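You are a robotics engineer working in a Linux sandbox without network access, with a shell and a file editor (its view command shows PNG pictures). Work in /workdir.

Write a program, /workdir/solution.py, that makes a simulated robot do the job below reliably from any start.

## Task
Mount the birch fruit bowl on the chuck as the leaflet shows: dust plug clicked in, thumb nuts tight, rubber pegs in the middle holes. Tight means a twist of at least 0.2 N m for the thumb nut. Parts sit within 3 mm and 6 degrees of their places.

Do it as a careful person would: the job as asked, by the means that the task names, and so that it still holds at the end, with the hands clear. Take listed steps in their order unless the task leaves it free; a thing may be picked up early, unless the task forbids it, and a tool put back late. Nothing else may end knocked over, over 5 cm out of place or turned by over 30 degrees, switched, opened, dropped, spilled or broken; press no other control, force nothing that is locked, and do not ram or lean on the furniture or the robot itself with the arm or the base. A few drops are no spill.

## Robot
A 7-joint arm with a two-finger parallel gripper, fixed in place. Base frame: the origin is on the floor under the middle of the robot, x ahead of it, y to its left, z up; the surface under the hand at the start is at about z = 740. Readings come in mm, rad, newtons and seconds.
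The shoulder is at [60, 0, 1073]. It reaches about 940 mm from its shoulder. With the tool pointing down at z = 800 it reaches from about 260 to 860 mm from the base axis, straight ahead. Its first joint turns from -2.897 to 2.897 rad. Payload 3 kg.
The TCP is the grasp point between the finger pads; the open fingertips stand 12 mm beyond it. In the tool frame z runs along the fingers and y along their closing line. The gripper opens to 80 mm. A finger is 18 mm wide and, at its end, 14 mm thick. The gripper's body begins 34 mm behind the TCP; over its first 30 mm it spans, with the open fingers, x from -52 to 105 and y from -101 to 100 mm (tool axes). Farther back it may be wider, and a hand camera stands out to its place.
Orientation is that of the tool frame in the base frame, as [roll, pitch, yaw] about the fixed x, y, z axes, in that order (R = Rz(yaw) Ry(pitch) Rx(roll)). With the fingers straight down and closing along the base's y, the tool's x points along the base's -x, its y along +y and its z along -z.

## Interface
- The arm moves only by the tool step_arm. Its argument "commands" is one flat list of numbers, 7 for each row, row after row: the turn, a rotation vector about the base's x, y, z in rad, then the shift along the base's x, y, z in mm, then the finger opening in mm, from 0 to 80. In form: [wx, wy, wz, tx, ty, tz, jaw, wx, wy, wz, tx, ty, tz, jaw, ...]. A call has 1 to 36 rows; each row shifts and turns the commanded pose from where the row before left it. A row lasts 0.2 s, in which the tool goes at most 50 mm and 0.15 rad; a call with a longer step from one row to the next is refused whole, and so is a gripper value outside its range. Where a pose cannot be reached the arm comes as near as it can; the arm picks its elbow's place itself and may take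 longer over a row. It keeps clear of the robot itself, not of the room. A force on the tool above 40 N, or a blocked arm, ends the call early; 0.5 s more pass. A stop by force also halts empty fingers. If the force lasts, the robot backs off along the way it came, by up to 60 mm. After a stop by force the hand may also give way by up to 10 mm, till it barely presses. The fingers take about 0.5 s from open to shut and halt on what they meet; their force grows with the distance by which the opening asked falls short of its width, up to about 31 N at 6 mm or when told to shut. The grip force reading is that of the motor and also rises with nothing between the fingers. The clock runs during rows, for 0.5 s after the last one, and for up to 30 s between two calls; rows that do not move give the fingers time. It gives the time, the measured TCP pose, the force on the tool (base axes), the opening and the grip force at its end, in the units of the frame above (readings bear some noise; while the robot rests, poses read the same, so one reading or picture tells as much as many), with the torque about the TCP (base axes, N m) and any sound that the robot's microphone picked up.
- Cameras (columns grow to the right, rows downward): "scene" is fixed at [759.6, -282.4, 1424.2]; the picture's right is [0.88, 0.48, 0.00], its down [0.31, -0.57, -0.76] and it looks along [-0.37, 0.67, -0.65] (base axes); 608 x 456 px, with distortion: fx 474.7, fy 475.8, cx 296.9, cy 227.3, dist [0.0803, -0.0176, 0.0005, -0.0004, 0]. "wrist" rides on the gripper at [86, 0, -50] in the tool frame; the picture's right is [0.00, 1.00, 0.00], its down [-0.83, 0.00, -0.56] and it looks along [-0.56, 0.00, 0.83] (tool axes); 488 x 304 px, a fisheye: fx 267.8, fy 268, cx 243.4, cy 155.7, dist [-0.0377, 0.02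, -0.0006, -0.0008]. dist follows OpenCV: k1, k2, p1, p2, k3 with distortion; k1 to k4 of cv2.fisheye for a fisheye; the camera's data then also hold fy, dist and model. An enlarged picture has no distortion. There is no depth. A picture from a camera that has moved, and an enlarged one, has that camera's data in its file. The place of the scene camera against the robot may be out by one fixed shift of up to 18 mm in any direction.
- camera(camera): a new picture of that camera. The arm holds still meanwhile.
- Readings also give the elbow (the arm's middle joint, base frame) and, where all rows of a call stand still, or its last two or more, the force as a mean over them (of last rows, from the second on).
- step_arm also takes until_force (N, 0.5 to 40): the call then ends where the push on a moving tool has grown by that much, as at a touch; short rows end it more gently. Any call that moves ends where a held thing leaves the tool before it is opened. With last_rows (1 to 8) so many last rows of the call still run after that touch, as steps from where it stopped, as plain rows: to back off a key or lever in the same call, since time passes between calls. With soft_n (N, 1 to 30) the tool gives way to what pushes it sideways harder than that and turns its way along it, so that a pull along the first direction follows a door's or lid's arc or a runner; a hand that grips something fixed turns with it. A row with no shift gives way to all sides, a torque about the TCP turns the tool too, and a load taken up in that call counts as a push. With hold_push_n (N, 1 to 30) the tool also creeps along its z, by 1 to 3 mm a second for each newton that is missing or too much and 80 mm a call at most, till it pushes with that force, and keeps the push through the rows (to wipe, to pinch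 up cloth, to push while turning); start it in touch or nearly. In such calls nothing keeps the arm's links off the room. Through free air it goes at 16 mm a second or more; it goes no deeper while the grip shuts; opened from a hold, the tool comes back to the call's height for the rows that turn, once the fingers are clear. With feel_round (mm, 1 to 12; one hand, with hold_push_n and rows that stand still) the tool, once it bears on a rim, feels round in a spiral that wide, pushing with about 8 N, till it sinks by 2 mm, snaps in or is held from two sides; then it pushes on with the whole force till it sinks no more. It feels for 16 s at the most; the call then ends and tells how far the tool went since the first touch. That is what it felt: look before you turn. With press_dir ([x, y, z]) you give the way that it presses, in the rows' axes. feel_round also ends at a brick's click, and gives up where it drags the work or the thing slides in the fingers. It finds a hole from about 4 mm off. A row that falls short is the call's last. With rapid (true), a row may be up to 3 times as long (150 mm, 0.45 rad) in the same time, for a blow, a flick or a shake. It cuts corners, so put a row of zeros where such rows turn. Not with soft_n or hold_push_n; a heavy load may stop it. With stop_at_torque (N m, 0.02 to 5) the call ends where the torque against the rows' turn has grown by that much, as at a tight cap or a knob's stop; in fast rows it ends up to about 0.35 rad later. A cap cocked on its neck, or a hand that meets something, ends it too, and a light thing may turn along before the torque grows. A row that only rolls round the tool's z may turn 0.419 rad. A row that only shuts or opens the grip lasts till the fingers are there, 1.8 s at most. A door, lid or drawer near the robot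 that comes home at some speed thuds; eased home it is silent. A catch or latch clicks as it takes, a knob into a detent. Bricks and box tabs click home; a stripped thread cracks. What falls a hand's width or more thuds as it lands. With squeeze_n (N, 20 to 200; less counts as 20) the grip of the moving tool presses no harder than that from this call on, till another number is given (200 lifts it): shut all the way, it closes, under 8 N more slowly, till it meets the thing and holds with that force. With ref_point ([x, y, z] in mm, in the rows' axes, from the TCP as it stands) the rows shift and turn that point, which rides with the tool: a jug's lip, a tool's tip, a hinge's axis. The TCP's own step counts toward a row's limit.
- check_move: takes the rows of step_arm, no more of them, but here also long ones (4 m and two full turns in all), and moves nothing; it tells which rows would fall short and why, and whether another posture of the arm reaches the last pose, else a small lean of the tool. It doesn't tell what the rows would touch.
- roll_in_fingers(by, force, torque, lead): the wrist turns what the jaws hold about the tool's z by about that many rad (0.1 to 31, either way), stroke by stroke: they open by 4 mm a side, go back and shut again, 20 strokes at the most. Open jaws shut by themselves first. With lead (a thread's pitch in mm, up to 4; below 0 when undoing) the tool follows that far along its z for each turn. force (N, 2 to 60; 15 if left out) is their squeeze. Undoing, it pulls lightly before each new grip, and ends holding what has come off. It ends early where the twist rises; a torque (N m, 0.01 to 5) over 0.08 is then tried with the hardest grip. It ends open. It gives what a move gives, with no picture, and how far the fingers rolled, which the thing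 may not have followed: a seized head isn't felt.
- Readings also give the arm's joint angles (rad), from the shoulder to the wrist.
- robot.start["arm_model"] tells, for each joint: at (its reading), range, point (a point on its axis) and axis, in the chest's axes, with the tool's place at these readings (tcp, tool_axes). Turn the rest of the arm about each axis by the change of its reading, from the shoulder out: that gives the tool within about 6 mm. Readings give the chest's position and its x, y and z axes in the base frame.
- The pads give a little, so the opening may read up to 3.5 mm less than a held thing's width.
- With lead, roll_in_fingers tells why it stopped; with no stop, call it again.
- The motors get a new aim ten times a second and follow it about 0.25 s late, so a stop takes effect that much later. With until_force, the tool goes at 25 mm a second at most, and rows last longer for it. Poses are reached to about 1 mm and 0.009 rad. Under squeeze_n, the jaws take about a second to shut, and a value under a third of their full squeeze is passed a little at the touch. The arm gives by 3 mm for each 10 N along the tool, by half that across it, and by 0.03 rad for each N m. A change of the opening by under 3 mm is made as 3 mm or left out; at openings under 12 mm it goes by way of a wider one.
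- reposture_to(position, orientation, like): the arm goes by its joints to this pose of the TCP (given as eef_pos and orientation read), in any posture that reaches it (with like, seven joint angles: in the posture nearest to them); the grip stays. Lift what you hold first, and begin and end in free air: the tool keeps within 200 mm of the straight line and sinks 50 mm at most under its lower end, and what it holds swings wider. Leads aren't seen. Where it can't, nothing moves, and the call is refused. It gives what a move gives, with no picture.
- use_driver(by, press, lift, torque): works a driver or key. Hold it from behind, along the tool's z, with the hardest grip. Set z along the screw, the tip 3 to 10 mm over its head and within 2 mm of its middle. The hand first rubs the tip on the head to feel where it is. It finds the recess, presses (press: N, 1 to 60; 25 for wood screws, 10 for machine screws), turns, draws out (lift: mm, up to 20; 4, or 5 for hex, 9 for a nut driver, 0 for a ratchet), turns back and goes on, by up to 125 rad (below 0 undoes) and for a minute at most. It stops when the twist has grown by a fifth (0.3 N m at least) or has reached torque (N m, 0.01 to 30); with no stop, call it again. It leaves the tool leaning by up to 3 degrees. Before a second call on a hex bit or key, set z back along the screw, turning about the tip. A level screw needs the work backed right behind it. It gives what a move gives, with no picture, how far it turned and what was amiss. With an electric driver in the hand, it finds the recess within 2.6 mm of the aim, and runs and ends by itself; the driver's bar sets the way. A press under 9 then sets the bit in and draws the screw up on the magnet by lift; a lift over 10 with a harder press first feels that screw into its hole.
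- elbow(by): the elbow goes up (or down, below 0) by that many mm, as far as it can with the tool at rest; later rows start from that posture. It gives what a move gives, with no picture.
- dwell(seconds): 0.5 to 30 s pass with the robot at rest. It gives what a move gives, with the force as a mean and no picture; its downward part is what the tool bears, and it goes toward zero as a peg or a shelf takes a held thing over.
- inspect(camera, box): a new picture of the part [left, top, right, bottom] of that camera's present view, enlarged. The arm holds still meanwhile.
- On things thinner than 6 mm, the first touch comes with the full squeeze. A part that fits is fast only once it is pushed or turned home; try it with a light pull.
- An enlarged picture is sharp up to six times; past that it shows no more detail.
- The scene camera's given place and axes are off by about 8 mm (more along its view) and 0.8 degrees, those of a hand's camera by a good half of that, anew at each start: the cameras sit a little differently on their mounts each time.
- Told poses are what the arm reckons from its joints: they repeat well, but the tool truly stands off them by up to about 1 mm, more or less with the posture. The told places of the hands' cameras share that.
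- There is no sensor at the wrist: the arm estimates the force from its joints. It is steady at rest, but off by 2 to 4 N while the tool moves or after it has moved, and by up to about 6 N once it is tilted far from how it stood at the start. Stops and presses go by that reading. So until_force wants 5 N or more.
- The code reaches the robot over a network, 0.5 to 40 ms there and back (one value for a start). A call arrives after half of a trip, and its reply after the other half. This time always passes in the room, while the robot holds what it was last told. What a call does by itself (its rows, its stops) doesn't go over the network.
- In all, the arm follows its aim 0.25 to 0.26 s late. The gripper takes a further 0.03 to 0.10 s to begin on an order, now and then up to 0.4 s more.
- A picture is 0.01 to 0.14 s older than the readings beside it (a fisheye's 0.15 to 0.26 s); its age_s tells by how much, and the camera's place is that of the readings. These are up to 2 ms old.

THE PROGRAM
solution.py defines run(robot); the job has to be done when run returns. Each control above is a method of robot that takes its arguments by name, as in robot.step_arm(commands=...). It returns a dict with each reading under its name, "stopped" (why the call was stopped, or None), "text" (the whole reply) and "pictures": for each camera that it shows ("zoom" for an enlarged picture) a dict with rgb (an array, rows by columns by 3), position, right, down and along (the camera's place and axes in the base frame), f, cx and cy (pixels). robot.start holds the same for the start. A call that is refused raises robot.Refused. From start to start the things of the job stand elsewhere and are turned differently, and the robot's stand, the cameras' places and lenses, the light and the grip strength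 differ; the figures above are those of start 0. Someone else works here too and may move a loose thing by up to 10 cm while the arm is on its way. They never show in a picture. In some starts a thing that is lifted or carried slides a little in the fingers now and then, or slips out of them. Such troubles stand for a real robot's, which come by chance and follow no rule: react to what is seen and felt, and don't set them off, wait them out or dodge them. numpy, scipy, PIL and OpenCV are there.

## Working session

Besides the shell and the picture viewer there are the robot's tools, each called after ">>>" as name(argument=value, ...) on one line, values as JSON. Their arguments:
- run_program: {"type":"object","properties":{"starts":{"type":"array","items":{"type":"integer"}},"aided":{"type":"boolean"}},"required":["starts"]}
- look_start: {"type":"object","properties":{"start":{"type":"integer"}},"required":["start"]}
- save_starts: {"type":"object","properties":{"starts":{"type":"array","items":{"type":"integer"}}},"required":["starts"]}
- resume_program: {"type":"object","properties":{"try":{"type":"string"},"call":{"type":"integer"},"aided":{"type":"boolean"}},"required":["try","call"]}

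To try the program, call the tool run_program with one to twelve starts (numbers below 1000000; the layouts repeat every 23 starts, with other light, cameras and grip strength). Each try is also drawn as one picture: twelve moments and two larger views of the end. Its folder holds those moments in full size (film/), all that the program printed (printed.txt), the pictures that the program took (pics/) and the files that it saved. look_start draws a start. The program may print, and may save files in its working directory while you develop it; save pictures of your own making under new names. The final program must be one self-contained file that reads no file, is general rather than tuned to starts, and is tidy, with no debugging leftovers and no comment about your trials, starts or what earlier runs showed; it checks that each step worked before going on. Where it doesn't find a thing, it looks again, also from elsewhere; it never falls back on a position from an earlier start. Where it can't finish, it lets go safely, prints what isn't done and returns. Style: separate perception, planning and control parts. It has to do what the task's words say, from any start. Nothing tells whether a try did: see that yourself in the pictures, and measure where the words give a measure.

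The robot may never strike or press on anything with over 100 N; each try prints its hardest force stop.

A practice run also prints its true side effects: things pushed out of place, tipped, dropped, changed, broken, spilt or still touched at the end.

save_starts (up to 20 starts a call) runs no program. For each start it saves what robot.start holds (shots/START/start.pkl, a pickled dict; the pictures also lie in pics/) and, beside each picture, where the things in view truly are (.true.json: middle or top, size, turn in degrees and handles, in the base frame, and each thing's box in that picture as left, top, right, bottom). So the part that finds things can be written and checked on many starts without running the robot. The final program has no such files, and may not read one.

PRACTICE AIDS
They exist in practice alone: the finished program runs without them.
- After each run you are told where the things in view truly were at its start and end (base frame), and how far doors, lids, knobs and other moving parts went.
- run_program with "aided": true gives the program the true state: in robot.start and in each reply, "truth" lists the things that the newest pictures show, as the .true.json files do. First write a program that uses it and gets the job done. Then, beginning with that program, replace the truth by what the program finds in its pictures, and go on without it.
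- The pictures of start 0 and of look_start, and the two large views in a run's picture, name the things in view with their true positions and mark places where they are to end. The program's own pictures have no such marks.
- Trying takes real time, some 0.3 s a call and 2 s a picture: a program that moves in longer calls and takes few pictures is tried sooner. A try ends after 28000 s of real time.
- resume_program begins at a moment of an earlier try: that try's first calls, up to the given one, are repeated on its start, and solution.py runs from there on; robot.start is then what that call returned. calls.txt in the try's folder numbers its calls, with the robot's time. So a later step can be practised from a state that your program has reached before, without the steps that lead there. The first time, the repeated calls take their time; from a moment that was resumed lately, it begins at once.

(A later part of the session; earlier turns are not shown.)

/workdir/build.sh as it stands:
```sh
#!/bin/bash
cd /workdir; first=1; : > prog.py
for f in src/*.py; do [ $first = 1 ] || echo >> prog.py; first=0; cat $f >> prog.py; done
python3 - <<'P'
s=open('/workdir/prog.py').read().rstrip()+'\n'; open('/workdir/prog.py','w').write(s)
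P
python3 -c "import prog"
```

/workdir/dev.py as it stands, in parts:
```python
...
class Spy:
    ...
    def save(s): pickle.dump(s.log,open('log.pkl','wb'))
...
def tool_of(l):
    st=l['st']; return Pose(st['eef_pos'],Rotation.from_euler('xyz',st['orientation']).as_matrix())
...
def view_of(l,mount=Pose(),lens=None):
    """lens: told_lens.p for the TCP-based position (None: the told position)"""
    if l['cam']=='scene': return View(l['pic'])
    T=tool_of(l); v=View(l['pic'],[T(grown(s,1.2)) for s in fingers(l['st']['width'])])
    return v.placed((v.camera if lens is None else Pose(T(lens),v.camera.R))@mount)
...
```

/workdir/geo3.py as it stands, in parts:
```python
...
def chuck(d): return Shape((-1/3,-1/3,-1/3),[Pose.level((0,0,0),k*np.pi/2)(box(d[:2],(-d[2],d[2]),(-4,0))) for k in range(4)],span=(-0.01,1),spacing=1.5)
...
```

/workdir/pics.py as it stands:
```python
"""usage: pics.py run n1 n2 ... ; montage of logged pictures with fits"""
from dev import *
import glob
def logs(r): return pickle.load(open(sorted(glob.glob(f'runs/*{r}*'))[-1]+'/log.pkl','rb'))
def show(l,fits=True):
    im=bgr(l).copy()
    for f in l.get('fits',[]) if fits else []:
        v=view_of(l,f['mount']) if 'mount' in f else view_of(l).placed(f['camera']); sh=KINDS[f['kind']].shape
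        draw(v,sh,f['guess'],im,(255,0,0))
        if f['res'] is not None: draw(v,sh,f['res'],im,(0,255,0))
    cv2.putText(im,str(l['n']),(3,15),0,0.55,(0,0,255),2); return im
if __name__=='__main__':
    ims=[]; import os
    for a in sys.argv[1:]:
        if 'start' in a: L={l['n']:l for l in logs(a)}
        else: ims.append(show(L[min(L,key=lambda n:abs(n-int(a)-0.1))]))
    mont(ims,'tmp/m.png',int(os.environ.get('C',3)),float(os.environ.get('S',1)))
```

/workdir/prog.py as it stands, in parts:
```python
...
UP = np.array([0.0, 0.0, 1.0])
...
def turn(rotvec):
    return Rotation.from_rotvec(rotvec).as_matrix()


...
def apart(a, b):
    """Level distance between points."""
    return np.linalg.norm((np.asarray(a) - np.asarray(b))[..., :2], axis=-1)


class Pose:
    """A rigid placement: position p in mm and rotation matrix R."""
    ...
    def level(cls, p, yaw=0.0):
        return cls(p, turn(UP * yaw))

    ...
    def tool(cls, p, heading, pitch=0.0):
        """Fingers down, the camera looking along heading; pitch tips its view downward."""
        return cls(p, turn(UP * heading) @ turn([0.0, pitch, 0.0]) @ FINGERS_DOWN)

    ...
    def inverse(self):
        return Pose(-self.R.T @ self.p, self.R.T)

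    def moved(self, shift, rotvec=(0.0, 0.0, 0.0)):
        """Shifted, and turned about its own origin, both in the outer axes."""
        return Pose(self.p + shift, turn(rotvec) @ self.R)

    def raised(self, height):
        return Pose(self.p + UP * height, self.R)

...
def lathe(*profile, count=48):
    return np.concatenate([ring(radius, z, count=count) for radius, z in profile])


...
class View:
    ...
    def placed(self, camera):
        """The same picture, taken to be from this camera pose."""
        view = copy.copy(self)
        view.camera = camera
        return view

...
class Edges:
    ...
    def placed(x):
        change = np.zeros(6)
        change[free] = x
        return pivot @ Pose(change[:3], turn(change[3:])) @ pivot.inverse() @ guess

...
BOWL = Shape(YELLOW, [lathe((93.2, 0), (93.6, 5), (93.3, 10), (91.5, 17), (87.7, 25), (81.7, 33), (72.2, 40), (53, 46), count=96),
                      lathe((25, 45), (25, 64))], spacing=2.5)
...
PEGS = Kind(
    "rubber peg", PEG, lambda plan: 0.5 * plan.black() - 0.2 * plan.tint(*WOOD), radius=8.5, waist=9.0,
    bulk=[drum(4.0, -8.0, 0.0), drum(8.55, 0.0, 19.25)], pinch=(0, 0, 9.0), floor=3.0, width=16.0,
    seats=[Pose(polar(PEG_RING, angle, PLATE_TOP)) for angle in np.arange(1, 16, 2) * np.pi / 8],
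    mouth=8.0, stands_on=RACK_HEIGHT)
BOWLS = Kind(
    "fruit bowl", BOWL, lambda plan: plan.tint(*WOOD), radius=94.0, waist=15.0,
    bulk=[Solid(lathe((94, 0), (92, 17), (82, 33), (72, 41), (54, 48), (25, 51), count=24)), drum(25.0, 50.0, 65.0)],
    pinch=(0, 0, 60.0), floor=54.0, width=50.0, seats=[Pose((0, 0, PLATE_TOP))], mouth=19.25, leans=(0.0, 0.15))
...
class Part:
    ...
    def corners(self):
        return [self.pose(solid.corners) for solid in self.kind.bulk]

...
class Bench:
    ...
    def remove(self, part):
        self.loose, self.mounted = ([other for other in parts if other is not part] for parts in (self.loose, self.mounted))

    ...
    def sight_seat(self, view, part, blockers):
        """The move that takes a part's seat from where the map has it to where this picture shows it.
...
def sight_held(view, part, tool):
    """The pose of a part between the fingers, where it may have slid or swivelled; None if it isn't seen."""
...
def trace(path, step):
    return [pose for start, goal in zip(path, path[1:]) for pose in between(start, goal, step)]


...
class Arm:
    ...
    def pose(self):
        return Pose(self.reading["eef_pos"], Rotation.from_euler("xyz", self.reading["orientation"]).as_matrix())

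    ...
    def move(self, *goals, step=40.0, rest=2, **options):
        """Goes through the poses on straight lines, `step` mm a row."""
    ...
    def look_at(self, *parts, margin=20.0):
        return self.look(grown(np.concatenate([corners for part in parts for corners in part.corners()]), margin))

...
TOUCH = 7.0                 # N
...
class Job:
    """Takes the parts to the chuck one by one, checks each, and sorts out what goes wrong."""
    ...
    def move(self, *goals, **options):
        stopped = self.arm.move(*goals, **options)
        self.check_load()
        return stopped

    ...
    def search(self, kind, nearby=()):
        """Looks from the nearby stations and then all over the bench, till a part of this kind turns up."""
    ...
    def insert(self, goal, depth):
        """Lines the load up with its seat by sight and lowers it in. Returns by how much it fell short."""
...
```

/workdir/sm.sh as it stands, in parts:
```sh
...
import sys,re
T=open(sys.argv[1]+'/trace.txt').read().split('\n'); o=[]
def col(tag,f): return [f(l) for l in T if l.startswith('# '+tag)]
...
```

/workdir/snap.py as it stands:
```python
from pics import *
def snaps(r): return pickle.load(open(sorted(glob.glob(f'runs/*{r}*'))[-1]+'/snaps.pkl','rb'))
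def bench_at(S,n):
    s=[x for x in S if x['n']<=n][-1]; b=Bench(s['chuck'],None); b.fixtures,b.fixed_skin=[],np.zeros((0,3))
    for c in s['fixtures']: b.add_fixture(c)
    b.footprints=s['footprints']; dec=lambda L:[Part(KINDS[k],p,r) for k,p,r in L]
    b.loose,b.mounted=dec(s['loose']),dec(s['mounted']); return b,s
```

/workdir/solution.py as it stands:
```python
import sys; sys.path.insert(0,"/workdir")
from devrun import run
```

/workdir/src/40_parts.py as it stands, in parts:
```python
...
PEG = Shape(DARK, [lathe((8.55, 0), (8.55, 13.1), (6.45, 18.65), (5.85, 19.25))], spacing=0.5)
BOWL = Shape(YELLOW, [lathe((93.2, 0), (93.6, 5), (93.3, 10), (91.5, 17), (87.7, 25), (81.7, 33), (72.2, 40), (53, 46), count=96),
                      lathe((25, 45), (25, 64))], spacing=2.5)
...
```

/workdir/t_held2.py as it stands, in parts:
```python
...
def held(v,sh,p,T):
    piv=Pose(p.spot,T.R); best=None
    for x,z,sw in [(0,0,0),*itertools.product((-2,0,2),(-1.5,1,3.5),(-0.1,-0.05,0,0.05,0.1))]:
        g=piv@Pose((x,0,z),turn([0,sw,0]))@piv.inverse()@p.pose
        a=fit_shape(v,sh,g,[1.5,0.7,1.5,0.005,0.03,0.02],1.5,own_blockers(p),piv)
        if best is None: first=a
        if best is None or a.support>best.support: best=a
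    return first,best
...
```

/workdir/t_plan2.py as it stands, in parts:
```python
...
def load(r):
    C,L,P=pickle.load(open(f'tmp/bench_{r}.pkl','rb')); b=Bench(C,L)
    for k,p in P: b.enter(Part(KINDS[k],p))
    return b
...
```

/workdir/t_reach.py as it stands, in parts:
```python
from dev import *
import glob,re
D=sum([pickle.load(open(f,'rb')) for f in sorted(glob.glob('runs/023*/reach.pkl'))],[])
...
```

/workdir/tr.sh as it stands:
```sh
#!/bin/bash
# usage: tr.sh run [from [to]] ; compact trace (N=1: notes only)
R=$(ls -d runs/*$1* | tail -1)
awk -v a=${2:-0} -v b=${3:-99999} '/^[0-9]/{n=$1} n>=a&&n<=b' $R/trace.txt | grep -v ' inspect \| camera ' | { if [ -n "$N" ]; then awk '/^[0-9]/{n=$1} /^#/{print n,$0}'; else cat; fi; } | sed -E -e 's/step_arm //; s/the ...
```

```bash
cd /workdir && N=1 W=150 ./tr.sh 032_start71 505 600 | grep -v "CHUCK\|False"; echo; W=170 ./tr.sh 032_start71 522 548 | grep -v '^#'
```

```text
508 # HELD rubber peg 1.00/0.39x2 [ 0.23 0.03 -0.43] [-0. -0. -0.]
511 # LOWER short -0.3
511 # INSERT rubber peg short -0.3
513 # PLACED rubber peg 1.00/1.00x3 [-0.02 -0.43 -0.45] lean 2 top 0.42
513 # PLACED rubber peg 1.00/0.33x3 [ 0.1 -0.06 -0.41] lean 5 top 0.13
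513 # PLACED rubber peg 0.00/0.00x3 NONE
517 # PLACED rubber peg 0.95/1.00x3 [0.19 0.19 0.93] lean 19 top 0.15
517 # PLACED rubber peg 1.00/1.00x3 [-0.13 0.17 -0.51] lean 6 top 0.17
517 # PLACED rubber peg 1.00/1.00x3 [ 0.08 -0.03 -1.2 ] lean 4 top 0.07
517 # PLACED rubber peg 0.99/0.84x3 [ 0.02 0.14 -0.14] lean 4 top 0.13
517 # PLACED rubber peg 0.97/1.00x3 [ 0.02 -0.16 0.11] lean 9 top 0.22
517 # PLACED rubber peg 0.00/0.00x3 NONE
524 # PLACED rubber peg 1.00/1.00x3 [-0.19 0.08 0.44] lean 6 top 0.22
524 # PLACED rubber peg 1.00/1.00x3 [ 0.54 -0.65 -0.69] lean 3 top 0.83
524 # NEXT fruit bowl [556. 442. 799.] 0.0 
527 # SIGHT fruit bowl True [555.89 442.05 799.25] 0.0 0.99/1.00x1
527 # PLAN c9 pitch 0.15 w 1.6 -> 0.15 w 0.2 lean 0.00 out 80 to [389. 487. 896.]
532 # HELD fruit bowl 0.81/0.85x2 [-0.26 -0.08 0.04] [ 1. -0. -2.]
535 # LOWER short 10.4
535 # INSERT fruit bowl short 10.4
537 # HELD fruit bowl 0.86/0.86x47 [-0.23 -0.14 -0.33] [ 14. -105. -12.]
540 # LOWER short 10.0
540 # INSERT fruit bowl short 10.0
542 # HELD fruit bowl 0.90/0.87x47 [ 0.61 -0.51 -0.11] [ 9. -100. 6.]
545 # LOWER short 11.9
545 # INSERT fruit bowl short 11.9
547 # HELD fruit bowl 0.92/0.86x2 [-0.72 0.21 -0.15] [ 1. -5. 2.]
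550 # LOWER short 0.6
550 # INSERT fruit bowl short 0.6
552 # PLACED fruit bowl 0.97/0.94x3 [-0.86 -2.07 0.51] lean 4 top 2.26
552 # PLACED rubber peg 0.28/0.33x3 NONE
555 # PLACED rubber peg 0.18/0.74x3 NONE
557 # PLACED rubber peg 0.43/1.00x3 NONE
559 # PLACED rubber peg 0.35/1.00x3 NONE
563 # PLACED rubber peg 0.22/1.00x3 NONE
563 # PRINT Trouble: a rubber peg is not in its place.
565 # SIGHT rubber peg True [425.96 588.1 837.18] 1.55 0.96/0.82x15
565 # NEXT fruit bowl [389. 487. 889.] 0.0 aside
569 # SIGHT fruit bowl True [388.1 485.36 889.5 ] 0.0 0.95/0.95x1
569 # PLAN c0 pitch 0.00 w 0.1 -> 0.00 w 0.2 lean 0.00 out 0 to [159. 618. 805.]
576 # LOWER short 3.1
578 # SIGHT fruit bowl True [159.6 617.97 799.38] 0.0 1.00/1.00x1
578 # NEXT rubber peg [426. 588. 837.] 1.55 aside
582 # SIGHT rubber peg True [425.22 587.43 837.93] 1.57 0.94/1.00x1
582 # PLAN c7 pitch 0.00 w 1.7 -> 0.00 w 0.2 lean 1.57 out 0 to [611. 350. 754.]
589 # LOWER short 2.8
591 # SIGHT rubber peg True [609.3 348.07 747.75] 1.57 0.93/1.00x1
591 # NEXT rubber peg [609. 348. 748.] 1.57 aside
593 # SIGHT rubber peg True [609.5 347.85 747.88] 1.57 0.93/1.00x1
593 # PLAN c1 pitch 0.00 w 0.2 -> 0.00 w 0.2 lean 1.57 out 0 to [611. 350. 754.]
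600 # LOWER short 3.9

524 10r d=[-188.8,-81.3,-0.4] j=25 -> t 1047.0 [286.1,432.1,934.0] F [0.3,1.1,1.8] w 24.8 0.0 
527 17r d=[276.1,4.0,-72.9] j=66 -> t 1056.1 [561.7,435.5,861.4] F [0.2,0.2,1.0] w 66.0 0.0 
529 8r d=[-5.2,5.9,-54.9] j=66 {'until_force': 7.0} -> t 1061.7 [556.8,441.9,806.3] F [0.4,-1.5,1.6] w 66.0 0.1 
530 6r d=[0.0,0.0,0.0] j=0 -> t 1064.1 [556.8,441.8,806.3] F [0.3,-0.9,1.3] w 49.3 29.8 
531 9r d=[79.7,-0.4,12.2] j=0 -> t 1066.4 [636.2,440.1,818.3] F [-0.7,-0.8,-1.5] w 49.3 29.9 
532 16r d=[-247.6,46.6,111.2] j=0 -> t 1070.2 [388.4,487.4,929.6] F [0.0,-0.2,-1.1] w 49.3 30.2 
534 4r d=[0.4,-1.0,-11.4] j=0 -> t 1071.7 [389.2,486.4,918.0] F [-1.0,-1.0,-0.2] w 49.3 29.7 
535 14r d=[-0.4,-0.0,-23.5] j=0 {'until_force': 7.0} -> t 1074.2 [389.1,486.6,906.4] F [-0.5,-0.2,0.7] w 49.3 30.0 ["stopped in row 10: FORCE"]
536 4r d=[0.0,0.0,29.2] j=0 -> t 1075.5 [388.5,486.7,935.5] F [0.5,-0.9,-1.7] w 49.3 29.8 
537 6r d=[1.4,-0.2,-6.0] j=0 -> t 1077.2 [390.0,486.6,929.1] F [-1.3,-0.1,-0.8] w 49.3 29.6 
539 4r d=[-0.1,0.6,-11.2] j=0 -> t 1079.5 [390.2,486.7,918.1] F [-1.0,-0.7,-1.0] w 49.3 30.1 
540 14r d=[-0.3,0.5,-23.9] j=0 {'until_force': 7.0} -> t 1081.9 [389.4,487.1,905.7] F [-0.1,-1.0,0.6] w 49.0 30.1 ["stopped in row 9: FORCE"]
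541 4r d=[0.0,0.0,29.2] j=0 -> t 1083.2 [390.1,487.2,934.3] F [-0.4,-1.1,-2.0] w 49.0 29.2 
542 6r d=[-2.7,0.8,-5.0] j=0 -> t 1085.0 [387.6,487.8,929.3] F [0.4,-1.0,-1.5] w 49.0 29.2 
544 4r d=[0.1,1.6,-11.5] j=0 -> t 1087.3 [387.4,489.2,918.3] F [0.5,0.1,-1.1] w 49.0 29.1 
545 15r d=[0.3,0.2,-24.3] j=0 {'until_force': 7.0} -> t 1089.5 [388.1,489.1,907.4] F [0.4,-3.0,0.4] w 49.0 29.3 ["stopped in row 8: FORCE"]
546 4r d=[0.0,0.0,29.2] j=0 -> t 1090.9 [387.3,489.4,936.4] F [0.0,-0.8,-2.4] w 49.0 29.3 
547 6r d=[1.5,-2.5,-7.2] j=0 -> t 1092.6 [389.0,487.0,928.9] F [-0.8,-1.5,-0.3] w 49.0 29.3 
```

```bash
cd /workdir && cat > t_b2.py <<'P'
from snap import *
for R in sorted(glob.glob('runs/03[12]_*')):
    L=logs(R[5:]); S=snaps(R[5:]); T=open(R+'/trace.txt').read().split('\n')
    for l in L:
        for f in l.get('fits',[]):
            if f['what']=='held' and f['kind']==4 and f['res'] is not None:
                tr=l['truth']; tool=tool_of(l); b,s=bench_at(S,l['n'])
                bowl=[t for t in tr if 'bowl' in t['name']][0]; ch=[t for t in tr if 'chuck' in t['name']]
                if R.endswith('69') : print(bowl,ch)
                v=view_of(l).placed(f['camera']); part=Part(BOWLS,f['res']); goal=b.chuck@BOWLS.seats[0]
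                e=b.sight_seat(v,Part(BOWLS,goal),part.corners())
                est=(e@goal).p-f['res'](UP*32)
                tru=np.array(ch[0]['centre'],float)-bowl['centre']
                H=turn(UP*tool.heading)
                low=[x for x in T if x.startswith(f"{l['n']+2} ") or x.startswith(f"{l['n']+3} ")]
                i=T.index(low[-1])
                print(R[-2:],l['n'],'pitch %.2f'%(np.pi-tool.lean),'true',tru[:2],'est',est[:2],'err(tool fwd,left)',(H.T@(est-tru))[:2],'seat corr',H.T@(e(goal.p)-goal.p),'lean %.3f'%f['res'].lean,bowl.get('tilt'),[x for x in T[i-2:i+3] if 'LOWER' in x])
P
python3 t_b2.py
```

```text
{'name': 'birch fruit bowl', 'centre': [424.0, 454.0, 894.0], 'size': [188.0, 188.0, 65.0], 'yaw': -69.0, 'tilt': 0, 'foot_top_z': [861.0, 927.0]} []Traceback (most recent call last):
  File "/workdir/t_b2.py", line 13, in <module>
    tru=np.array(ch[0]['centre'],float)-bowl['centre']
                 ~~^^^
IndexError: list index out of range
```

```bash
cd /workdir && python3 - <<'P'
from snap import *
L=logs('031_start69')
for l in L:
    for f in l.get('fits',[]):
        if f['what']=='held' and f['kind']==4:
            for t in l['truth']: print({k:v for k,v in t.items()})
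for t in L[3]['truth']: print(t)
P
```

```text
{'name': 'jaw plate', 'centre': [495.0, 453.0, 832.0], 'size': [110.0, 177.0, 21.0], 'yaw': 0.0, 'tilt': 0, 'foot_top_z': [822.0, 843.0]}
{'name': 'jaw plate', 'centre': [424.0, 523.0, 832.0], 'size': [110.0, 177.0, 21.0], 'yaw': 90.0, 'tilt': 0, 'foot_top_z': [822.0, 843.0]}
{'name': 'jaw plate', 'centre': [424.0, 382.0, 832.0], 'size': [110.0, 177.0, 21.0], 'yaw': -90.0, 'tilt': 0, 'foot_top_z': [822.0, 843.0]}
{'name': 'jaw plate', 'centre': [353.0, 453.0, 832.0], 'size': [110.0, 177.0, 21.0], 'yaw': 180.0, 'tilt': 0, 'foot_top_z': [822.0, 843.0]}
{'name': 'rubber peg', 'centre': [385.0, 356.0, 836.0], 'size': [17.0, 17.0, 27.0], 'yaw': -1.0, 'tilt': 0, 'foot_top_z': [822.0, 849.0]}
{'name': 'rubber peg', 'centre': [328.0, 413.0, 836.0], 'size': [17.0, 17.0, 27.0], 'yaw': 23.0, 'tilt': 0, 'foot_top_z': [822.0, 849.0]}
{'name': 'rubber peg', 'centre': [464.0, 357.0, 836.0], 'size': [17.0, 17.0, 27.0], 'yaw': -88.0, 'tilt': 0, 'foot_top_z': [822.0, 849.0]}
{'name': 'rubber peg', 'centre': [329.0, 492.0, 836.0], 'size': [17.0, 17.0, 27.0], 'yaw': -45.0, 'tilt': 0, 'foot_top_z': [822.0, 849.0]}
{'name': 'rubber peg', 'centre': [520.0, 413.0, 836.0], 'size': [17.0, 17.0, 27.0], 'yaw': -45.0, 'tilt': 0, 'foot_top_z': [822.0, 849.0]}
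{'name': 'rubber peg', 'centre': [385.0, 548.0, 836.0], 'size': [17.0, 17.0, 27.0], 'yaw': 45.0, 'tilt': 0, 'foot_top_z': [822.0, 849.0]}
{'name': 'rubber peg', 'centre': [520.0, 492.0, 836.0], 'size': [17.0, 17.0, 27.0], 'yaw': 0.0, 'tilt': 0, 'foot_top_z': [822.0, 849.0]}
{'name': 'rubber peg', 'centre': [464.0, 548.0, 836.0], 'size': [17.0, 17.0, 27.0], 'yaw': 22.0, 'tilt': 0, 'foot_top_z': [822.0, 849.0]}
{'name': 'birch fruit bowl', 'centre': [424.0, 454.0, 894.0], 'size': [188.0, 188.0, 65.0], 'yaw': -69.0, 'tilt': 0, 'foot_top_z': [861.0, 927.0]}
{'name': 'dust plug', 'centre': [424.0, 453.0, 820.0], 'size': [28.0, 28.0, 27.0], 'yaw': -70.0, 'tilt': 0, 'foot_top_z': [806.0, 833.0]}
{'name': 'thumb nut', 'centre': [424.0, 491.0, 842.0], 'size': [26.0, 26.0, 25.0], 'yaw': -55.0, 'tilt': 0, 'foot_top_z': [830.0, 855.0]}
{'name': 'thumb nut', 'centre': [462.0, 453.0, 842.0], 'size': [26.0, 26.0, 25.0], 'yaw': -167.0, 'tilt': 0, 'foot_top_z': [830.0, 855.0]}
{'name': 'jaw plate', 'centre': [215.0, 478.0, 750.0], 'size': [110.0, 177.0, 21.0], 'yaw': 142.0, 'tilt': 0, 'foot_top_z': [740.0, 761.0]}
{'name': 'jaw plate', 'centre': [372.0, 646.0, 750.0], 'size': [110.0, 177.0, 21.0], 'yaw': 118.0, 'tilt': 0, 'foot_top_z': [740.0, 761.0]}
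{'name': 'jaw plate', 'centre': [245.0, 802.0, 750.0], 'size': [110.0, 177.0, 21.0], 'yaw': -105.0, 'tilt': 0, 'foot_top_z': [740.0, 761.0]}
{'name': 'jaw plate', 'centre': [80.0, 637.0, 750.0], 'size': [110.0, 177.0, 21.0], 'yaw': -83.0, 'tilt': 0, 'foot_top_z': [740.0, 761.0]}
{'name': 'rubber peg', 'centre': [643.0, 127.0, 761.0], 'size': [17.0, 17.0, 27.0], 'yaw': -45.0, 'tilt': 0, 'foot_top_z': [747.0, 774.0]}
{'name': 'rubber peg', 'centre': [676.0, 95.0, 761.0], 'size': [17.0, 17.0, 27.0], 'yaw': -45.0, 'tilt': 0, 'foot_top_z': [747.0, 774.0]}
{'name': 'rubber peg', 'centre': [679.0, 163.0, 761.0], 'size': [17.0, 17.0, 27.0], 'yaw': -45.0, 'tilt': 0, 'foot_top_z': [747.0, 774.0]}
{'name': 'rubber peg', 'centre': [711.0, 130.0, 761.0], 'size': [17.0, 17.0, 27.0], 'yaw': -45.0, 'tilt': 0, 'foot_top_z': [747.0, 774.0]}
{'name': 'rubber peg', 'centre': [714.0, 198.0, 761.0], 'size': [17.0, 17.0, 27.0], 'yaw': -45.0, 'tilt': 0, 'foot_top_z': [747.0, 774.0]}
{'name': 'rubber peg', 'centre': [747.0, 165.0, 761.0], 'size': [17.0, 17.0, 27.0], 'yaw': -45.0, 'tilt': 0, 'foot_top_z': [747.0, 774.0]}
{'name': 'rubber peg', 'centre': [750.0, 233.0, 761.0], 'size': [17.0, 17.0, 27.0], 'yaw': -45.0, 'tilt': 0, 'foot_top_z': [747.0, 774.0]}
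{'name': 'rubber peg', 'centre': [782.0, 201.0, 761.0], 'size': [17.0, 17.0, 27.0], 'yaw': -45.0, 'tilt': 0, 'foot_top_z': [747.0, 774.0]}
{'name': 'birch fruit bowl', 'centre': [607.0, 319.0, 772.0], 'size': [188.0, 188.0, 65.0], 'yaw': -24.0, 'tilt': 0, 'foot_top_z': [740.0, 805.0]}
{'name': 'dust plug', 'centre': [306.0, 394.0, 753.0], 'size': [28.0, 28.0, 27.0], 'yaw': -93.0, 'tilt': 0, 'foot_top_z': [740.0, 767.0]}
{'name': 'thumb nut', 'centre': [368.0, 302.0, 752.0], 'size': [26.0, 26.0, 25.0], 'yaw': -28.0, 'tilt': 0, 'foot_top_z': [740.0, 765.0]}
{'name': 'thumb nut', 'centre': [405.0, 209.0, 752.0], 'size': [26.0, 26.0, 25.0], 'yaw': -158.0, 'tilt': 0, 'foot_top_z': [740.0, 765.0]}
```

```bash
cd /workdir && cat > t_b2.py <<'P'
from snap import *
for R in sorted(glob.glob('runs/03[12]_*')):
    L=logs(R[5:]); S=snaps(R[5:]); T=open(R+'/trace.txt').read().split('\n')
    for l in L:
        for f in l.get('fits',[]):
            if f['what']=='held' and f['kind']==4 and f['res'] is not None:
                tr=l['truth']; tool=tool_of(l); b,s=bench_at(S,l['n'])
                bowl=[t for t in tr if 'bowl' in t['name']][0]; pegs=[t['centre'] for t in tr if 'peg' in t['name'] and t['centre'][2]>800]
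                P=np.array(pegs)[:,:2]; seats=np.array([(b.chuck@x).p[:2] for x in PEGS.seats]); d=np.array([p-seats[apart(seats,p).argmin()] for p in P]); c=b.chuck.p[:2]+np.median(d,axis=0)*0+d[np.linalg.norm(d,axis=1)<4].mean(0)
                v=view_of(l).placed(f['camera']); part=Part(BOWLS,f['res']); goal=b.chuck@BOWLS.seats[0]
                e=b.sight_seat(v,Part(BOWLS,goal),part.corners())
                H=turn(UP*tool.heading)[:2,:2].T
                be=H@(f['res'](UP*32.5)[:2]-bowl['centre'][:2]); ce=H@(e(goal.p)[:2]-c)
                low=[x for x in T if x.startswith(f"{l['n']+2} ") or x.startswith(f"{l['n']+3} ")]
                i=T.index(low[-1])
                print(R[-2:],l['n'],len(P),'p %.2f'%(np.pi-tool.lean),'bowl err',be,'ring err',ce,'net',ce-be,'map err',H@(b.chuck.p[:2]-c),'dz bowl %.1f ring %.1f'%(f['res'].p[2]-bowl['foot_top_z'][0],e(goal.p)[2]-830),'lean %.3f'%f['res'].lean,bowl.get('tilt'),[x[14:] for x in T[i-2:i+3] if 'LOWER' in x])
P
python3 t_b2.py
```

```text
69 535 8 p 0.01 bowl err [-1.38  0.29] ring err [-0.92  0.13] net [ 0.46 -0.16] map err [-0.2   0.42] dz bowl -0.2 ring -1.4 lean 0.004 0 ['0.8']
79 548 8 p 0.01 bowl err [-1.22 -0.37] ring err [ 0.63 -0.82] net [ 1.85 -0.45] map err [ 0.72 -1.1 ] dz bowl 0.7 ring 0.5 lean 0.002 0 ['0.1']
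70 505 8 p 0.00 bowl err [-1.06 -0.64] ring err [-0.53 -0.72] net [ 0.52 -0.08] map err [-0.31 -0.93] dz bowl 0.5 ring -0.9 lean 0.000 0 ['0.6']
71 533 8 p 0.15 bowl err [-0.68  0.03] ring err [ 0.05 -0.36] net [ 0.72 -0.39] map err [-0.02  0.11] dz bowl -0.4 ring -1.2 lean 0.005 0 ['10.4']
71 538 8 p 0.15 bowl err [-0.67 -0.32] ring err [0.12 0.32] net [0.79 0.63] map err [-0.02  0.11] dz bowl 13.7 ring -1.3 lean 0.106 7 ['10.0']
71 543 8 p 0.04 bowl err [ 0.02 -0.55] ring err [-0.27 -0.21] net [-0.29  0.35] map err [-0.33 -0.08] dz bowl 12.9 ring -1.3 lean 0.098 6 ['11.9']
71 548 8 p 0.06 bowl err [ 0.15 -0.33] ring err [-0.75 -0.24] net [-0.9  0.1] map err [-0.55 -0.25] dz bowl 2.3 ring -1.5 lean 0.005 1 ['0.6']
74 538 8 p 0.01 bowl err [-1.3  0. ] ring err [-0.49 -0.1 ] net [ 0.81 -0.1 ] map err [-0.23 -0.2 ] dz bowl 0.3 ring -1.3 lean 0.009 0 ['11.2']
74 543 8 p 0.00 bowl err [-0.32 -0.91] ring err [-0.75 -0.21] net [-0.43  0.7 ] map err [-0.45 -0.32] dz bowl 10.8 ring -1.4 lean 0.067 5 ['11.9']
74 548 8 p 0.06 bowl err [-0.47 -0.38] ring err [-0.5  -0.09] net [-0.04  0.29] map err [-0.45 -0.32] dz bowl 7.7 ring -1.2 lean 0.045 4 ['1.0']
75 522 8 p 0.00 bowl err [-0.36  0.35] ring err [ 0.22 -0.35] net [ 0.58 -0.69] map err [0.06 0.14] dz bowl -0.3 ring -1.0 lean 0.002 0 ['0.4']
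76 548 8 p 0.01 bowl err [-0.94  0.86] ring err [-0.08  1.01] net [0.86 0.15] map err [0.04 0.84] dz bowl -0.6 ring -1.8 lean 0.009 0 ['0.5']
77 536 8 p 0.01 bowl err [-0.5  -0.01] ring err [-0.74 -0.24] net [-0.24 -0.23] map err [-0.07  0.43] dz bowl -0.8 ring -2.3 lean 0.016 0 ['1.3']
78 545 8 p 0.40 bowl err [-1.25  0.53] ring err [-0.39 -0.21] net [ 0.87 -0.74] map err [ 0.1  -0.18] dz bowl 0.9 ring 0.1 lean 0.006 0 ['0.0']
80 554 8 p 0.16 bowl err [-1.33 -0.35] ring err [ 0.41 -1.42] net [ 1.74 -1.07] map err [-0.17 -0.8 ] dz bowl -0.3 ring -1.3 lean 0.006 0 ['11.6']
80 559 8 p 0.15 bowl err [-1.16 -1.34] ring err [-0.04 -0.69] net [1.12 0.65] map err [-0.32 -0.71] dz bowl 6.7 ring -1.9 lean 0.085 5 ['0.8']
```

```bash
cd /workdir && C=3 S=1 python3 pics.py 032_start71 528 533 538 032_start80 554 031_start79 548 032_start74 538
```

```text
(no output)
```

View /workdir/tmp/m.png

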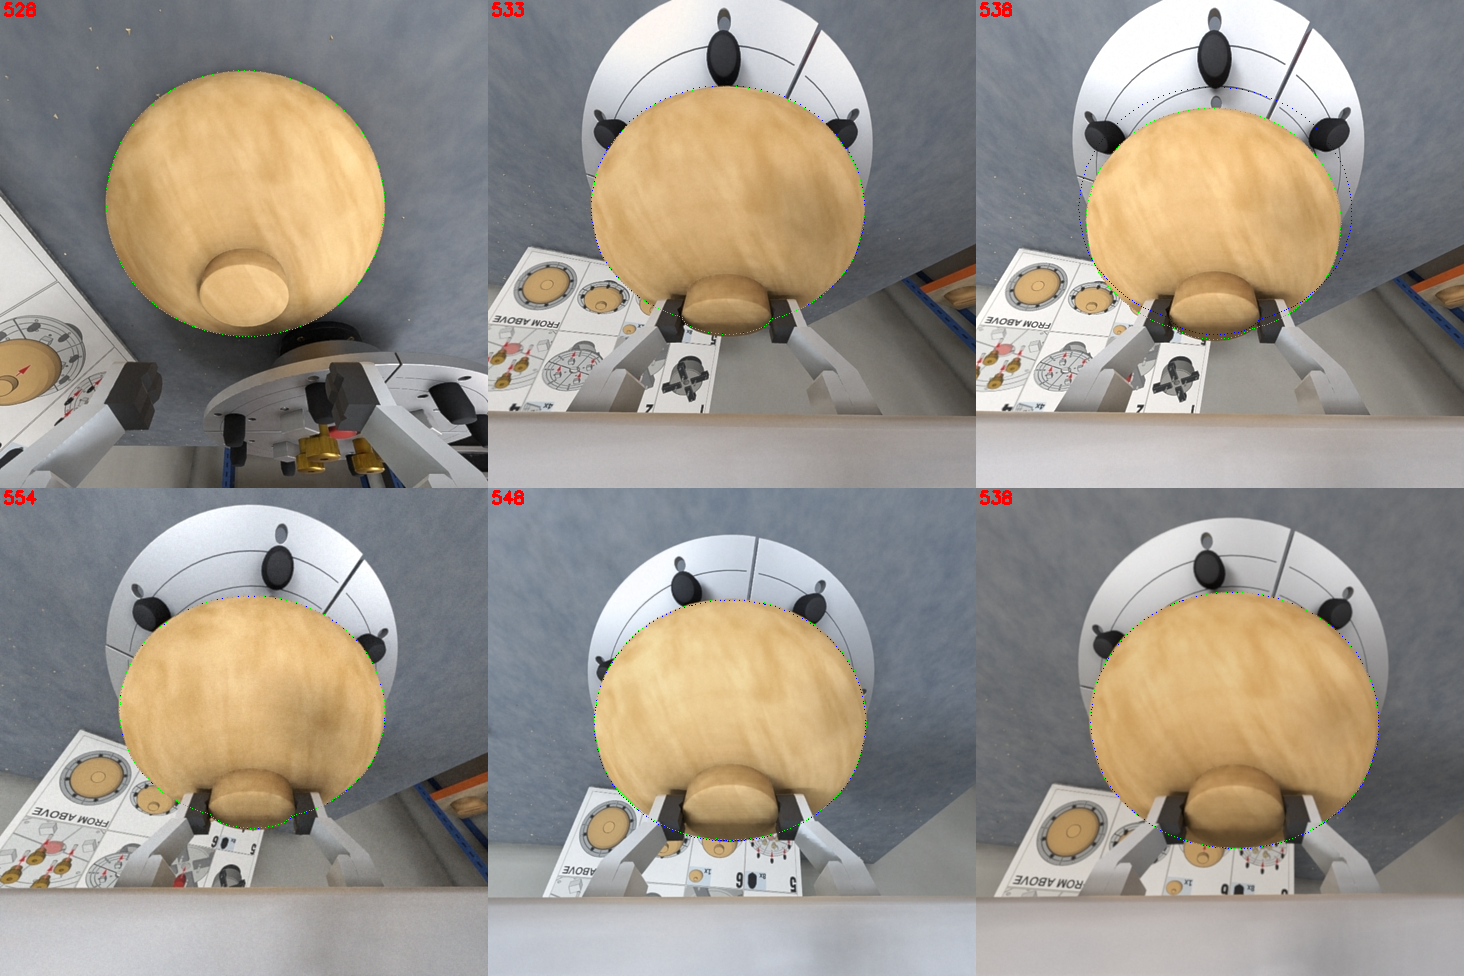

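```bash
cd /workdir && cat > t_b3.py <<'P'
from snap import *
import prog,os
D=[]
if os.path.exists('tmp/b3.pkl'): D=pickle.load(open('tmp/b3.pkl','rb'))
else:
  for R in sorted(glob.glob('runs/03[12]_*')):
    L=logs(R[5:]); S=snaps(R[5:])
    for l in L:
        for f in l.get('fits',[]):
            if f['kind']==4 and f['res'] is not None and l['truth'] and l['n']>200:
                tr=l['truth']; b,s=bench_at(S,l['n'])
                bowl=[t for t in tr if 'bowl' in t['name']][0]; pegs=[t['centre'] for t in tr if 'peg' in t['name'] and t['centre'][2]>800]
                c=None
                if f['what']!='sight':
                    P=np.array(pegs)[:,:2]; seats=np.array([(b.chuck@x).p[:2] for x in PEGS.seats]); d=np.array([p-seats[apart(seats,p).argmin()] for p in P]); c=b.chuck.p[:2]+d[np.linalg.norm(d,axis=1)<4].mean(0)
                D.append((R[-2:],l,f,b,bowl,c))
  pickle.dump(D,open('tmp/b3.pkl','wb'))
def model(dr,dz=0):
    prof=[(93.2, 0), (93.6, 5), (93.3, 10), (91.5, 17), (87.7, 25), (81.7, 33), (72.2, 40), (53, 46)]
    BOWL.solids[0]=lathe(*[(r*(1+dr/93.6),z+dz) for r,z in prof],count=96)
if __name__=='__main__':
  for dr in (0,0.4,0.8,1.2):
    model(dr); out={'held':[],'sight':[]}
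    for R,l,f,b,bowl,c in D:
        tool=tool_of(l); v=view_of(l).placed(f['camera']); H=turn(UP*tool.heading)[:2,:2].T
        if f['what']=='held' and f['res'].lean<0.02:
            part=Part(BOWLS,f['guess']); g=Pose(part.spot,tool.R); fit=part.fit(v,[3,3,3,0.003,0.005,0],2.5,pivot=g); part.pose=fit.pose
            goal=b.chuck@BOWLS.seats[0]; e=b.sight_seat(v,Part(BOWLS,goal),part.corners())
            be=H@(fit.pose(UP*32.5)[:2]-bowl['centre'][:2]); ce=H@(e(goal.p)[:2]-c); me=H@(b.chuck.p[:2]-c)
            out['held'].append([*(ce-be),*(me-be),fit.pose.p[2]-bowl['foot_top_z'][0],fit.support,*(tool.inverse()(fit.pose(UP*60)))[1:2]])
        if f['what']=='sight' and f['res'].p[2]<760:
            fit=Part(BOWLS,f['res']).fit(v,[9,9,3,0,0,0],3)
            out['sight'].append([*(H@(fit.pose.p[:2]-bowl['centre'][:2])),fit.pose.p[2]-740,b.table-740,fit.support])
    for k,o in out.items(): print(dr,k,len(o),np.mean(o,0),np.std(o,0))
P
python3 t_b3.py
```

```text
Traceback (most recent call last):
  File "/workdir/t_b3.py", line 17, in <module>
    pickle.dump(D,open('tmp/b3.pkl','wb'))
    ~~~~~~~~~~~^^^^^^^^^^^^^^^^^^^^^^^^^^^
_pickle.PicklingError: Can't pickle <function <lambda> at 0x7fe9936d1940>: attribute lookup <lambda> on prog failed
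```

```bash
cd /workdir && rm tmp/b3.pkl; sed -i "s/D.append((R\[-2:\],l,f,b,bowl,c))/D.append((R[-2:],l,f,s,bowl,c))/; s/^def model/D=[(R,l,f,bench_at([s],1e9)[0],bowl,c) for R,l,f,s,bowl,c in D]\ndef model/" t_b3.py && python3 t_b3.py
```

```text
0 held 11 [ 0.71 -0.31  0.89 -0.14  0.18  0.85 -0.14] [0.71 0.37 0.65 0.39 0.87 0.07 0.21]
0 sight 11 [-0.99  0.11 -0.27 -0.85  0.99] [0.55 0.29 0.66 0.44 0.02]
0.4 held 11 [ 0.32 -0.3   0.5  -0.14 -0.17  0.85 -0.15] [0.69 0.37 0.64 0.38 0.88 0.06 0.22]
0.4 sight 11 [-0.58  0.1  -0.85 -0.85  0.99] [0.54 0.29 0.66 0.44 0.02]
0.8 held 11 [-0.06 -0.3   0.12 -0.13 -0.52  0.85 -0.15] [0.68 0.37 0.63 0.39 0.88 0.06 0.22]
0.8 sight 11 [-0.18  0.1  -1.43 -0.85  0.99] [0.53 0.3  0.66 0.44 0.03]
1.2 held 11 [-0.43 -0.29 -0.26 -0.13 -0.86  0.85 -0.16] [0.66 0.36 0.61 0.39 0.9  0.07 0.23]
1.2 sight 11 [ 0.22  0.09 -2.01 -0.85  0.99] [0.51 0.31 0.67 0.44 0.03]
```

```bash
cd /workdir
sed -i 's/lathe((93.2, 0), (93.6, 5), (93.3, 10), (91.5, 17), (87.7, 25), (81.7, 33), (72.2, 40), (53, 46), count=96)/lathe((93.6, 0), (94.0, 5), (93.7, 10), (91.9, 17), (88.1, 25), (82.0, 33), (72.5, 40), (53.2, 46), count=96)/' src/40_parts.py && ./build.sh
cat > resume.py <<'P'
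"""helpers for resumed experiments: state from the snaps of an earlier run"""
import sys,os; sys.path.insert(0,'/workdir')
from dev import *
import glob
def load(run,name): return pickle.load(open(sorted(glob.glob(f'/workdir/runs/*{run}*'))[-1]+'/'+name,'rb'))
from snap import bench_at
def which(robot,cands):
    """the (run, call) whose logged pose equals the resumed one"""
    p=robot.start['eef_pos']
    for run in cands:
        for l in open(sorted(glob.glob(f'/workdir/runs/*{run}*'))[-1]+'/trace.txt'):
            if f"t {robot.start['t']} " in l and str(p) in l: return run,int(l.split()[0])
    raise Exception(f"unknown moment {robot.start['t']} {p}")
def job_at(spy,run,n):
    j=Job(spy); j.bench,s=bench_at(load(run,'snaps.pkl'),n); j.arm.mount=s['mount']; j.arm.told_lens=s['told_lens']; return j
P
cat > ex_bowl.py <<'P'
from resume import *
def run(robot):
    r,n=which(robot,['032_start71','032_start74','032_start80','032_start77','031_start79']); s=Spy(robot); j=job_at(s,r,n); arm=j.arm; arm.opening=0.0
    l=[l for l in load(r,'log.pkl') if l['n']==n+1][0]; part=[p for p in j.bench.loose if p.kind is BOWLS][0]; j.bench.remove(part)
    j.load=part; j.held=tool_of(l).inverse()@l['fits'][0]['guess']; goal=j.bench.chuck@BOWLS.seats[0]; goal=Pose(goal.p,l['fits'][0]['guess'].R); goal=Pose.level(goal.p,goal.yaw)
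    def sight():
        part.pose=arm.pose@j.held; v=arm.look_at(part,Part(BOWLS,goal),margin=15.); part.pose=sight_held(v,part,arm.pose); j.held=arm.pose.inverse()@part.pose
        return j.bench.sight_seat(v,Part(BOWLS,goal),part.corners())@goal@j.held.inverse()
    hand=sight(); H=turn(UP*hand.heading); live=[1,-1]; 
    for k in range(0,7):
        for sg in list(live)[:1 if k==0 else 2]:
            h=hand.moved(H@[sg*0.45*k,0,0]); arm.move(h.raised(22),step=5.,rest=1); arm.move(h.raised(8),step=2.,until_force=TOUCH); at=H.T@(arm.pose.p-hand.p)
            old=j.held; sight(); sw=Rotation.from_matrix(j.held.R@old.R.T).as_rotvec()
            print(r[-2:],'off',at,'swivel',(sw*1000).round()); arm.move(arm.pose.raised(25),step=10.)
            if abs(sw[1])>0.012:
                live.remove(sg); arm.move(goal.raised(33)@j.held.inverse()); hand=sight()
            else: j.held=old
    s.save()
P
echo 'import sys; sys.path.insert(0,"/workdir")
from ex_bowl import run' > solution.py; grep -n "^53[12] " runs/032_start71/calls.txt; head -3 runs/032_start71/calls.txt
```

```text
531:531 1066.4 s step_arm
532:532 1070.2 s step_arm
1 0.0 s camera
2 6.2 s step_arm
3 6.2 s camera
```

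>>> resume_program(try="032_start71", call=532)

```text
start 71: the program crashed; ended at 1070 s after 0 calls; force stops 0; side effects: fruit bowl is still touched; picture: runs/033_start71/film.png
truly, at the start (base frame, mm): jaw plate middle [223.0, 448.0, 750.0], turned -42.0 degrees; jaw plate middle [326.0, 734.0, 750.0], turned -132.0 degrees; jaw plate middle [143.0, 809.0, 750.0], turned -46.0 degrees; jaw plate middle [42.0, 640.0, 750.0], turned -111.0 degrees; rubber peg middle [608.0, 163.0, 761.0], turned -45.0 degrees; rubber peg middle [641.0, 130.0, 761.0], turned -45.0 degrees; rubber peg middle [643.0, 198.0, 761.0], turned -45.0 degrees; rubber peg middle [676.0, 165.0, 761.0], turned -45.0 degrees; rubber peg middle [679.0, 233.0, 761.0], turned -45.0 degrees; rubber peg middle [711.0, 201.0, 761.0], turned -45.0 degrees; rubber peg middle [714.0, 269.0, 761.0], turned -45.0 degrees; rubber peg middle [747.0, 236.0, 761.0], turned -45.0 degrees; birch fruit bowl middle [555.0, 443.0, 772.0], turned -21.0 degrees; dust plug middle [308.0, 365.0, 753.0], turned -45.0 degrees; thumb nut middle [401.0, 326.0, 752.0], turned -48.0 degrees; thumb nut middle [355.0, 394.0, 752.0], turned 130.0 degrees
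truly, at the end (base frame, mm): jaw plate middle [459.0, 488.0, 832.0], turned 0.0 degrees; jaw plate middle [389.0, 558.0, 832.0], turned 90.0 degrees; jaw plate middle [389.0, 417.0, 832.0], turned -90.0 degrees; jaw plate middle [318.0, 488.0, 832.0], turned -180.0 degrees; rubber peg middle [350.0, 392.0, 836.0], turned -22.0 degrees; rubber peg middle [294.0, 448.0, 836.0], turned -45.0 degrees; rubber peg middle [429.0, 392.0, 836.0], turned -44.0 degrees; rubber peg middle [484.0, 448.0, 836.0], turned -90.0 degrees; rubber peg middle [484.0, 527.0, 836.0], turned -45.0 degrees; birch fruit bowl middle [389.0, 489.0, 896.0], turned -88.0 degrees; chuck leaflet middle [704.0, 648.0, 873.0], turned -41.0 degrees
Traceback (most recent call last):
  File "/workdir/ex_bowl.py", line 3, in run
    r,n=which(robot,['032_start71','032_start74','032_start80','032_start77','031_start79']); s=Spy(robot); j=job_at(s,r,n); arm=j.arm; arm.opening=0.0
        ~~~~~^^^^^^^^^^^^^^^^^^^^^^^^^^^^^^^^^^^^^^^^^^^^^^^^^^^^^^^^^^^^^^^^^^^^^^^^^^^^^^^
  File "/workdir/resume.py", line 13, in which
    raise Exception(f"unknown moment {robot.start['t']} {p}")
Exception: unknown moment 1070.2 [388.3, 487.3, 929.5]
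```

```bash
cd /workdir && python3 - <<'P'
s=open('resume.py').read()
s=s.replace("""            if f"t {robot.start['t']} " in l and str(p) in l: return run,int(l.split()[0])""","""            m=re.search(r'-> t (\\S+) (\\[.*?\\])',l)
            if m and abs(float(m[1])-robot.start['t'])<0.35 and np.linalg.norm(np.subtract(eval(m[2]),p))<2: return run,int(l.split()[0])""").replace("import glob","import glob,re")
open('resume.py','w').write(s)
P
```

```text
(no output)
```

>>> resume_program(try="032_start71", call=532)

```text
start 71: the program ran to its end; ended at 1107 s after 30 calls; force stops 0; side effects: fruit bowl is still touched; picture: runs/034_start71/film.png
truly, at the start (base frame, mm): jaw plate middle [223.0, 448.0, 750.0], turned -42.0 degrees; jaw plate middle [326.0, 734.0, 750.0], turned -132.0 degrees; jaw plate middle [143.0, 809.0, 750.0], turned -46.0 degrees; jaw plate middle [42.0, 640.0, 750.0], turned -111.0 degrees; rubber peg middle [608.0, 163.0, 761.0], turned -45.0 degrees; rubber peg middle [641.0, 130.0, 761.0], turned -45.0 degrees; rubber peg middle [643.0, 198.0, 761.0], turned -45.0 degrees; rubber peg middle [676.0, 165.0, 761.0], turned -45.0 degrees; rubber peg middle [679.0, 233.0, 761.0], turned -45.0 degrees; rubber peg middle [711.0, 201.0, 761.0], turned -45.0 degrees; rubber peg middle [714.0, 269.0, 761.0], turned -45.0 degrees; rubber peg middle [747.0, 236.0, 761.0], turned -45.0 degrees; birch fruit bowl middle [555.0, 443.0, 772.0], turned -21.0 degrees; dust plug middle [308.0, 365.0, 753.0], turned -45.0 degrees; thumb nut middle [401.0, 326.0, 752.0], turned -48.0 degrees; thumb nut middle [355.0, 394.0, 752.0], turned 130.0 degrees
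truly, at the end (base frame, mm): jaw plate middle [459.0, 488.0, 832.0], turned 0.0 degrees; jaw plate middle [389.0, 558.0, 832.0], turned 90.0 degrees; jaw plate middle [389.0, 417.0, 832.0], turned -90.0 degrees; jaw plate middle [318.0, 488.0, 832.0], turned -180.0 degrees; rubber peg middle [350.0, 392.0, 836.0], turned -22.0 degrees; rubber peg middle [294.0, 448.0, 836.0], turned -45.0 degrees; rubber peg middle [429.0, 392.0, 836.0], turned -44.0 degrees; rubber peg middle [484.0, 448.0, 836.0], turned -90.0 degrees; rubber peg middle [484.0, 528.0, 836.0], turned -49.0 degrees; birch fruit bowl middle [389.0, 487.0, 896.0], turned -89.0 degrees; chuck leaflet middle [704.0, 648.0, 873.0], turned -41.0 degrees
71 off [-0.17 -0.17  7.89] swivel [ 1.  1. -5.]
71 off [ 0.24 -0.11  8.39] swivel [ 1.  0. -5.]
71 off [-0.31  0.42  8.69] swivel [ 1.  0. -5.]
71 off [ 0.08  0.26 11.29] swivel [ 1. -5. -9.]
71 off [-1.57  0.34  7.29] swivel [  4. -23.  -2.]
71 off [ 1.33 -0.46 12.77] swivel [  2. -23.  -5.]
```

```bash
cd /workdir && W=190 ./tr.sh 034_start71 | cut -c1-150
```

```text
3 4r d=[0.2,-1.2,-11.5] j=0 -> t 1072.2 [388.9,486.6,918.6] F [0.7,-1.2,-0.7] w 49.3 29.7 
4 10r d=[-0.4,-0.5,-14.6] j=0 {'until_force': 7.0} -> t 1074.7 [388.6,485.9,903.9] F [0.4,0.0,-0.2] w 49.3 29.8 
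6 5r d=[0.0,0.0,25.0] j=0 -> t 1076.5 [388.7,486.0,928.2] F [-0.1,-0.6,-1.9] w 49.3 29.9 
7 4r d=[-0.0,0.5,-10.2] j=0 -> t 1077.8 [388.8,486.2,918.3] F [-0.1,-0.8,-0.3] w 49.3 30.0 
8 10r d=[-0.1,0.3,-14.3] j=0 {'until_force': 7.0} -> t 1080.3 [388.7,486.3,904.4] F [-0.6,-0.5,-1.0] w 49.3 29.5 
10 5r d=[0.0,0.0,25.0] j=0 -> t 1082.1 [388.8,485.7,929.2] F [0.1,0.1,-2.3] w 49.3 29.8 
11 4r d=[-0.5,0.0,-11.2] j=0 -> t 1083.5 [388.0,486.7,917.5] F [-0.2,-0.4,0.8] w 49.3 29.9 
12 9r d=[0.3,-1.0,-13.5] j=0 {'until_force': 7.0} -> t 1085.8 [388.0,486.0,904.7] F [0.3,-0.6,-0.8] w 49.3 29.6 
14 5r d=[0.0,0.0,25.0] j=0 -> t 1087.6 [387.9,485.5,929.3] F [0.0,0.4,-2.4] w 49.3 29.5 
15 4r d=[1.0,1.5,-11.3] j=0 -> t 1088.9 [388.7,487.4,917.7] F [0.1,-0.1,-0.5] w 49.3 30.3 
16 9r d=[0.2,-0.4,-13.7] j=0 {'until_force': 7.0} -> t 1091.1 [388.3,486.3,907.3] F [-0.4,-1.2,1.0] w 49.3 30.1 ["stopped in row 8: FORCE"]
18 5r d=[0.0,0.0,25.0] j=0 -> t 1092.8 [388.2,486.1,931.9] F [-0.5,-0.6,-1.9] w 49.3 29.8 
19 4r d=[-0.0,-0.8,-13.9] j=0 -> t 1094.2 [388.6,485.9,918.3] F [-0.4,-0.4,-0.2] w 49.3 29.6 
20 10r d=[-0.4,-0.6,-14.3] j=0 {'until_force': 7.0} -> t 1096.7 [387.6,484.8,903.3] F [-1.1,-1.5,-0.3] w 49.3 30.0 
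22 5r d=[0.0,0.0,25.0] j=0 -> t 1099.1 [387.5,484.6,928.6] F [0.4,-0.6,-1.1] w 49.3 29.8 
23 3r d=[0.9,1.5,0.9] j=0 -> t 1100.2 [387.9,486.2,929.1] F [0.6,-0.5,-1.4] w 49.3 29.8 
25 4r d=[1.0,1.0,-11.0] j=0 -> t 1101.8 [389.1,487.3,918.1] F [0.1,-0.8,-1.7] w 49.3 30.1 
26 9r d=[-0.2,-0.1,-14.0] j=0 {'until_force': 7.0} -> t 1103.7 [389.3,487.0,908.9] F [-0.8,-0.8,-0.2] w 49.3 30.3 ["stopped in row 7: FORCE"]
28 5r d=[0.0,0.0,25.0] j=0 -> t 1106.2 [389.5,487.1,933.9] F [0.1,0.0,-1.7] w 49.3 30.3 
29 3r d=[-1.2,-1.2,-4.4] j=0 -> t 1107.3 [388.7,485.9,929.3] F [0.3,-0.4,-0.9] w 49.3 30.4 
```

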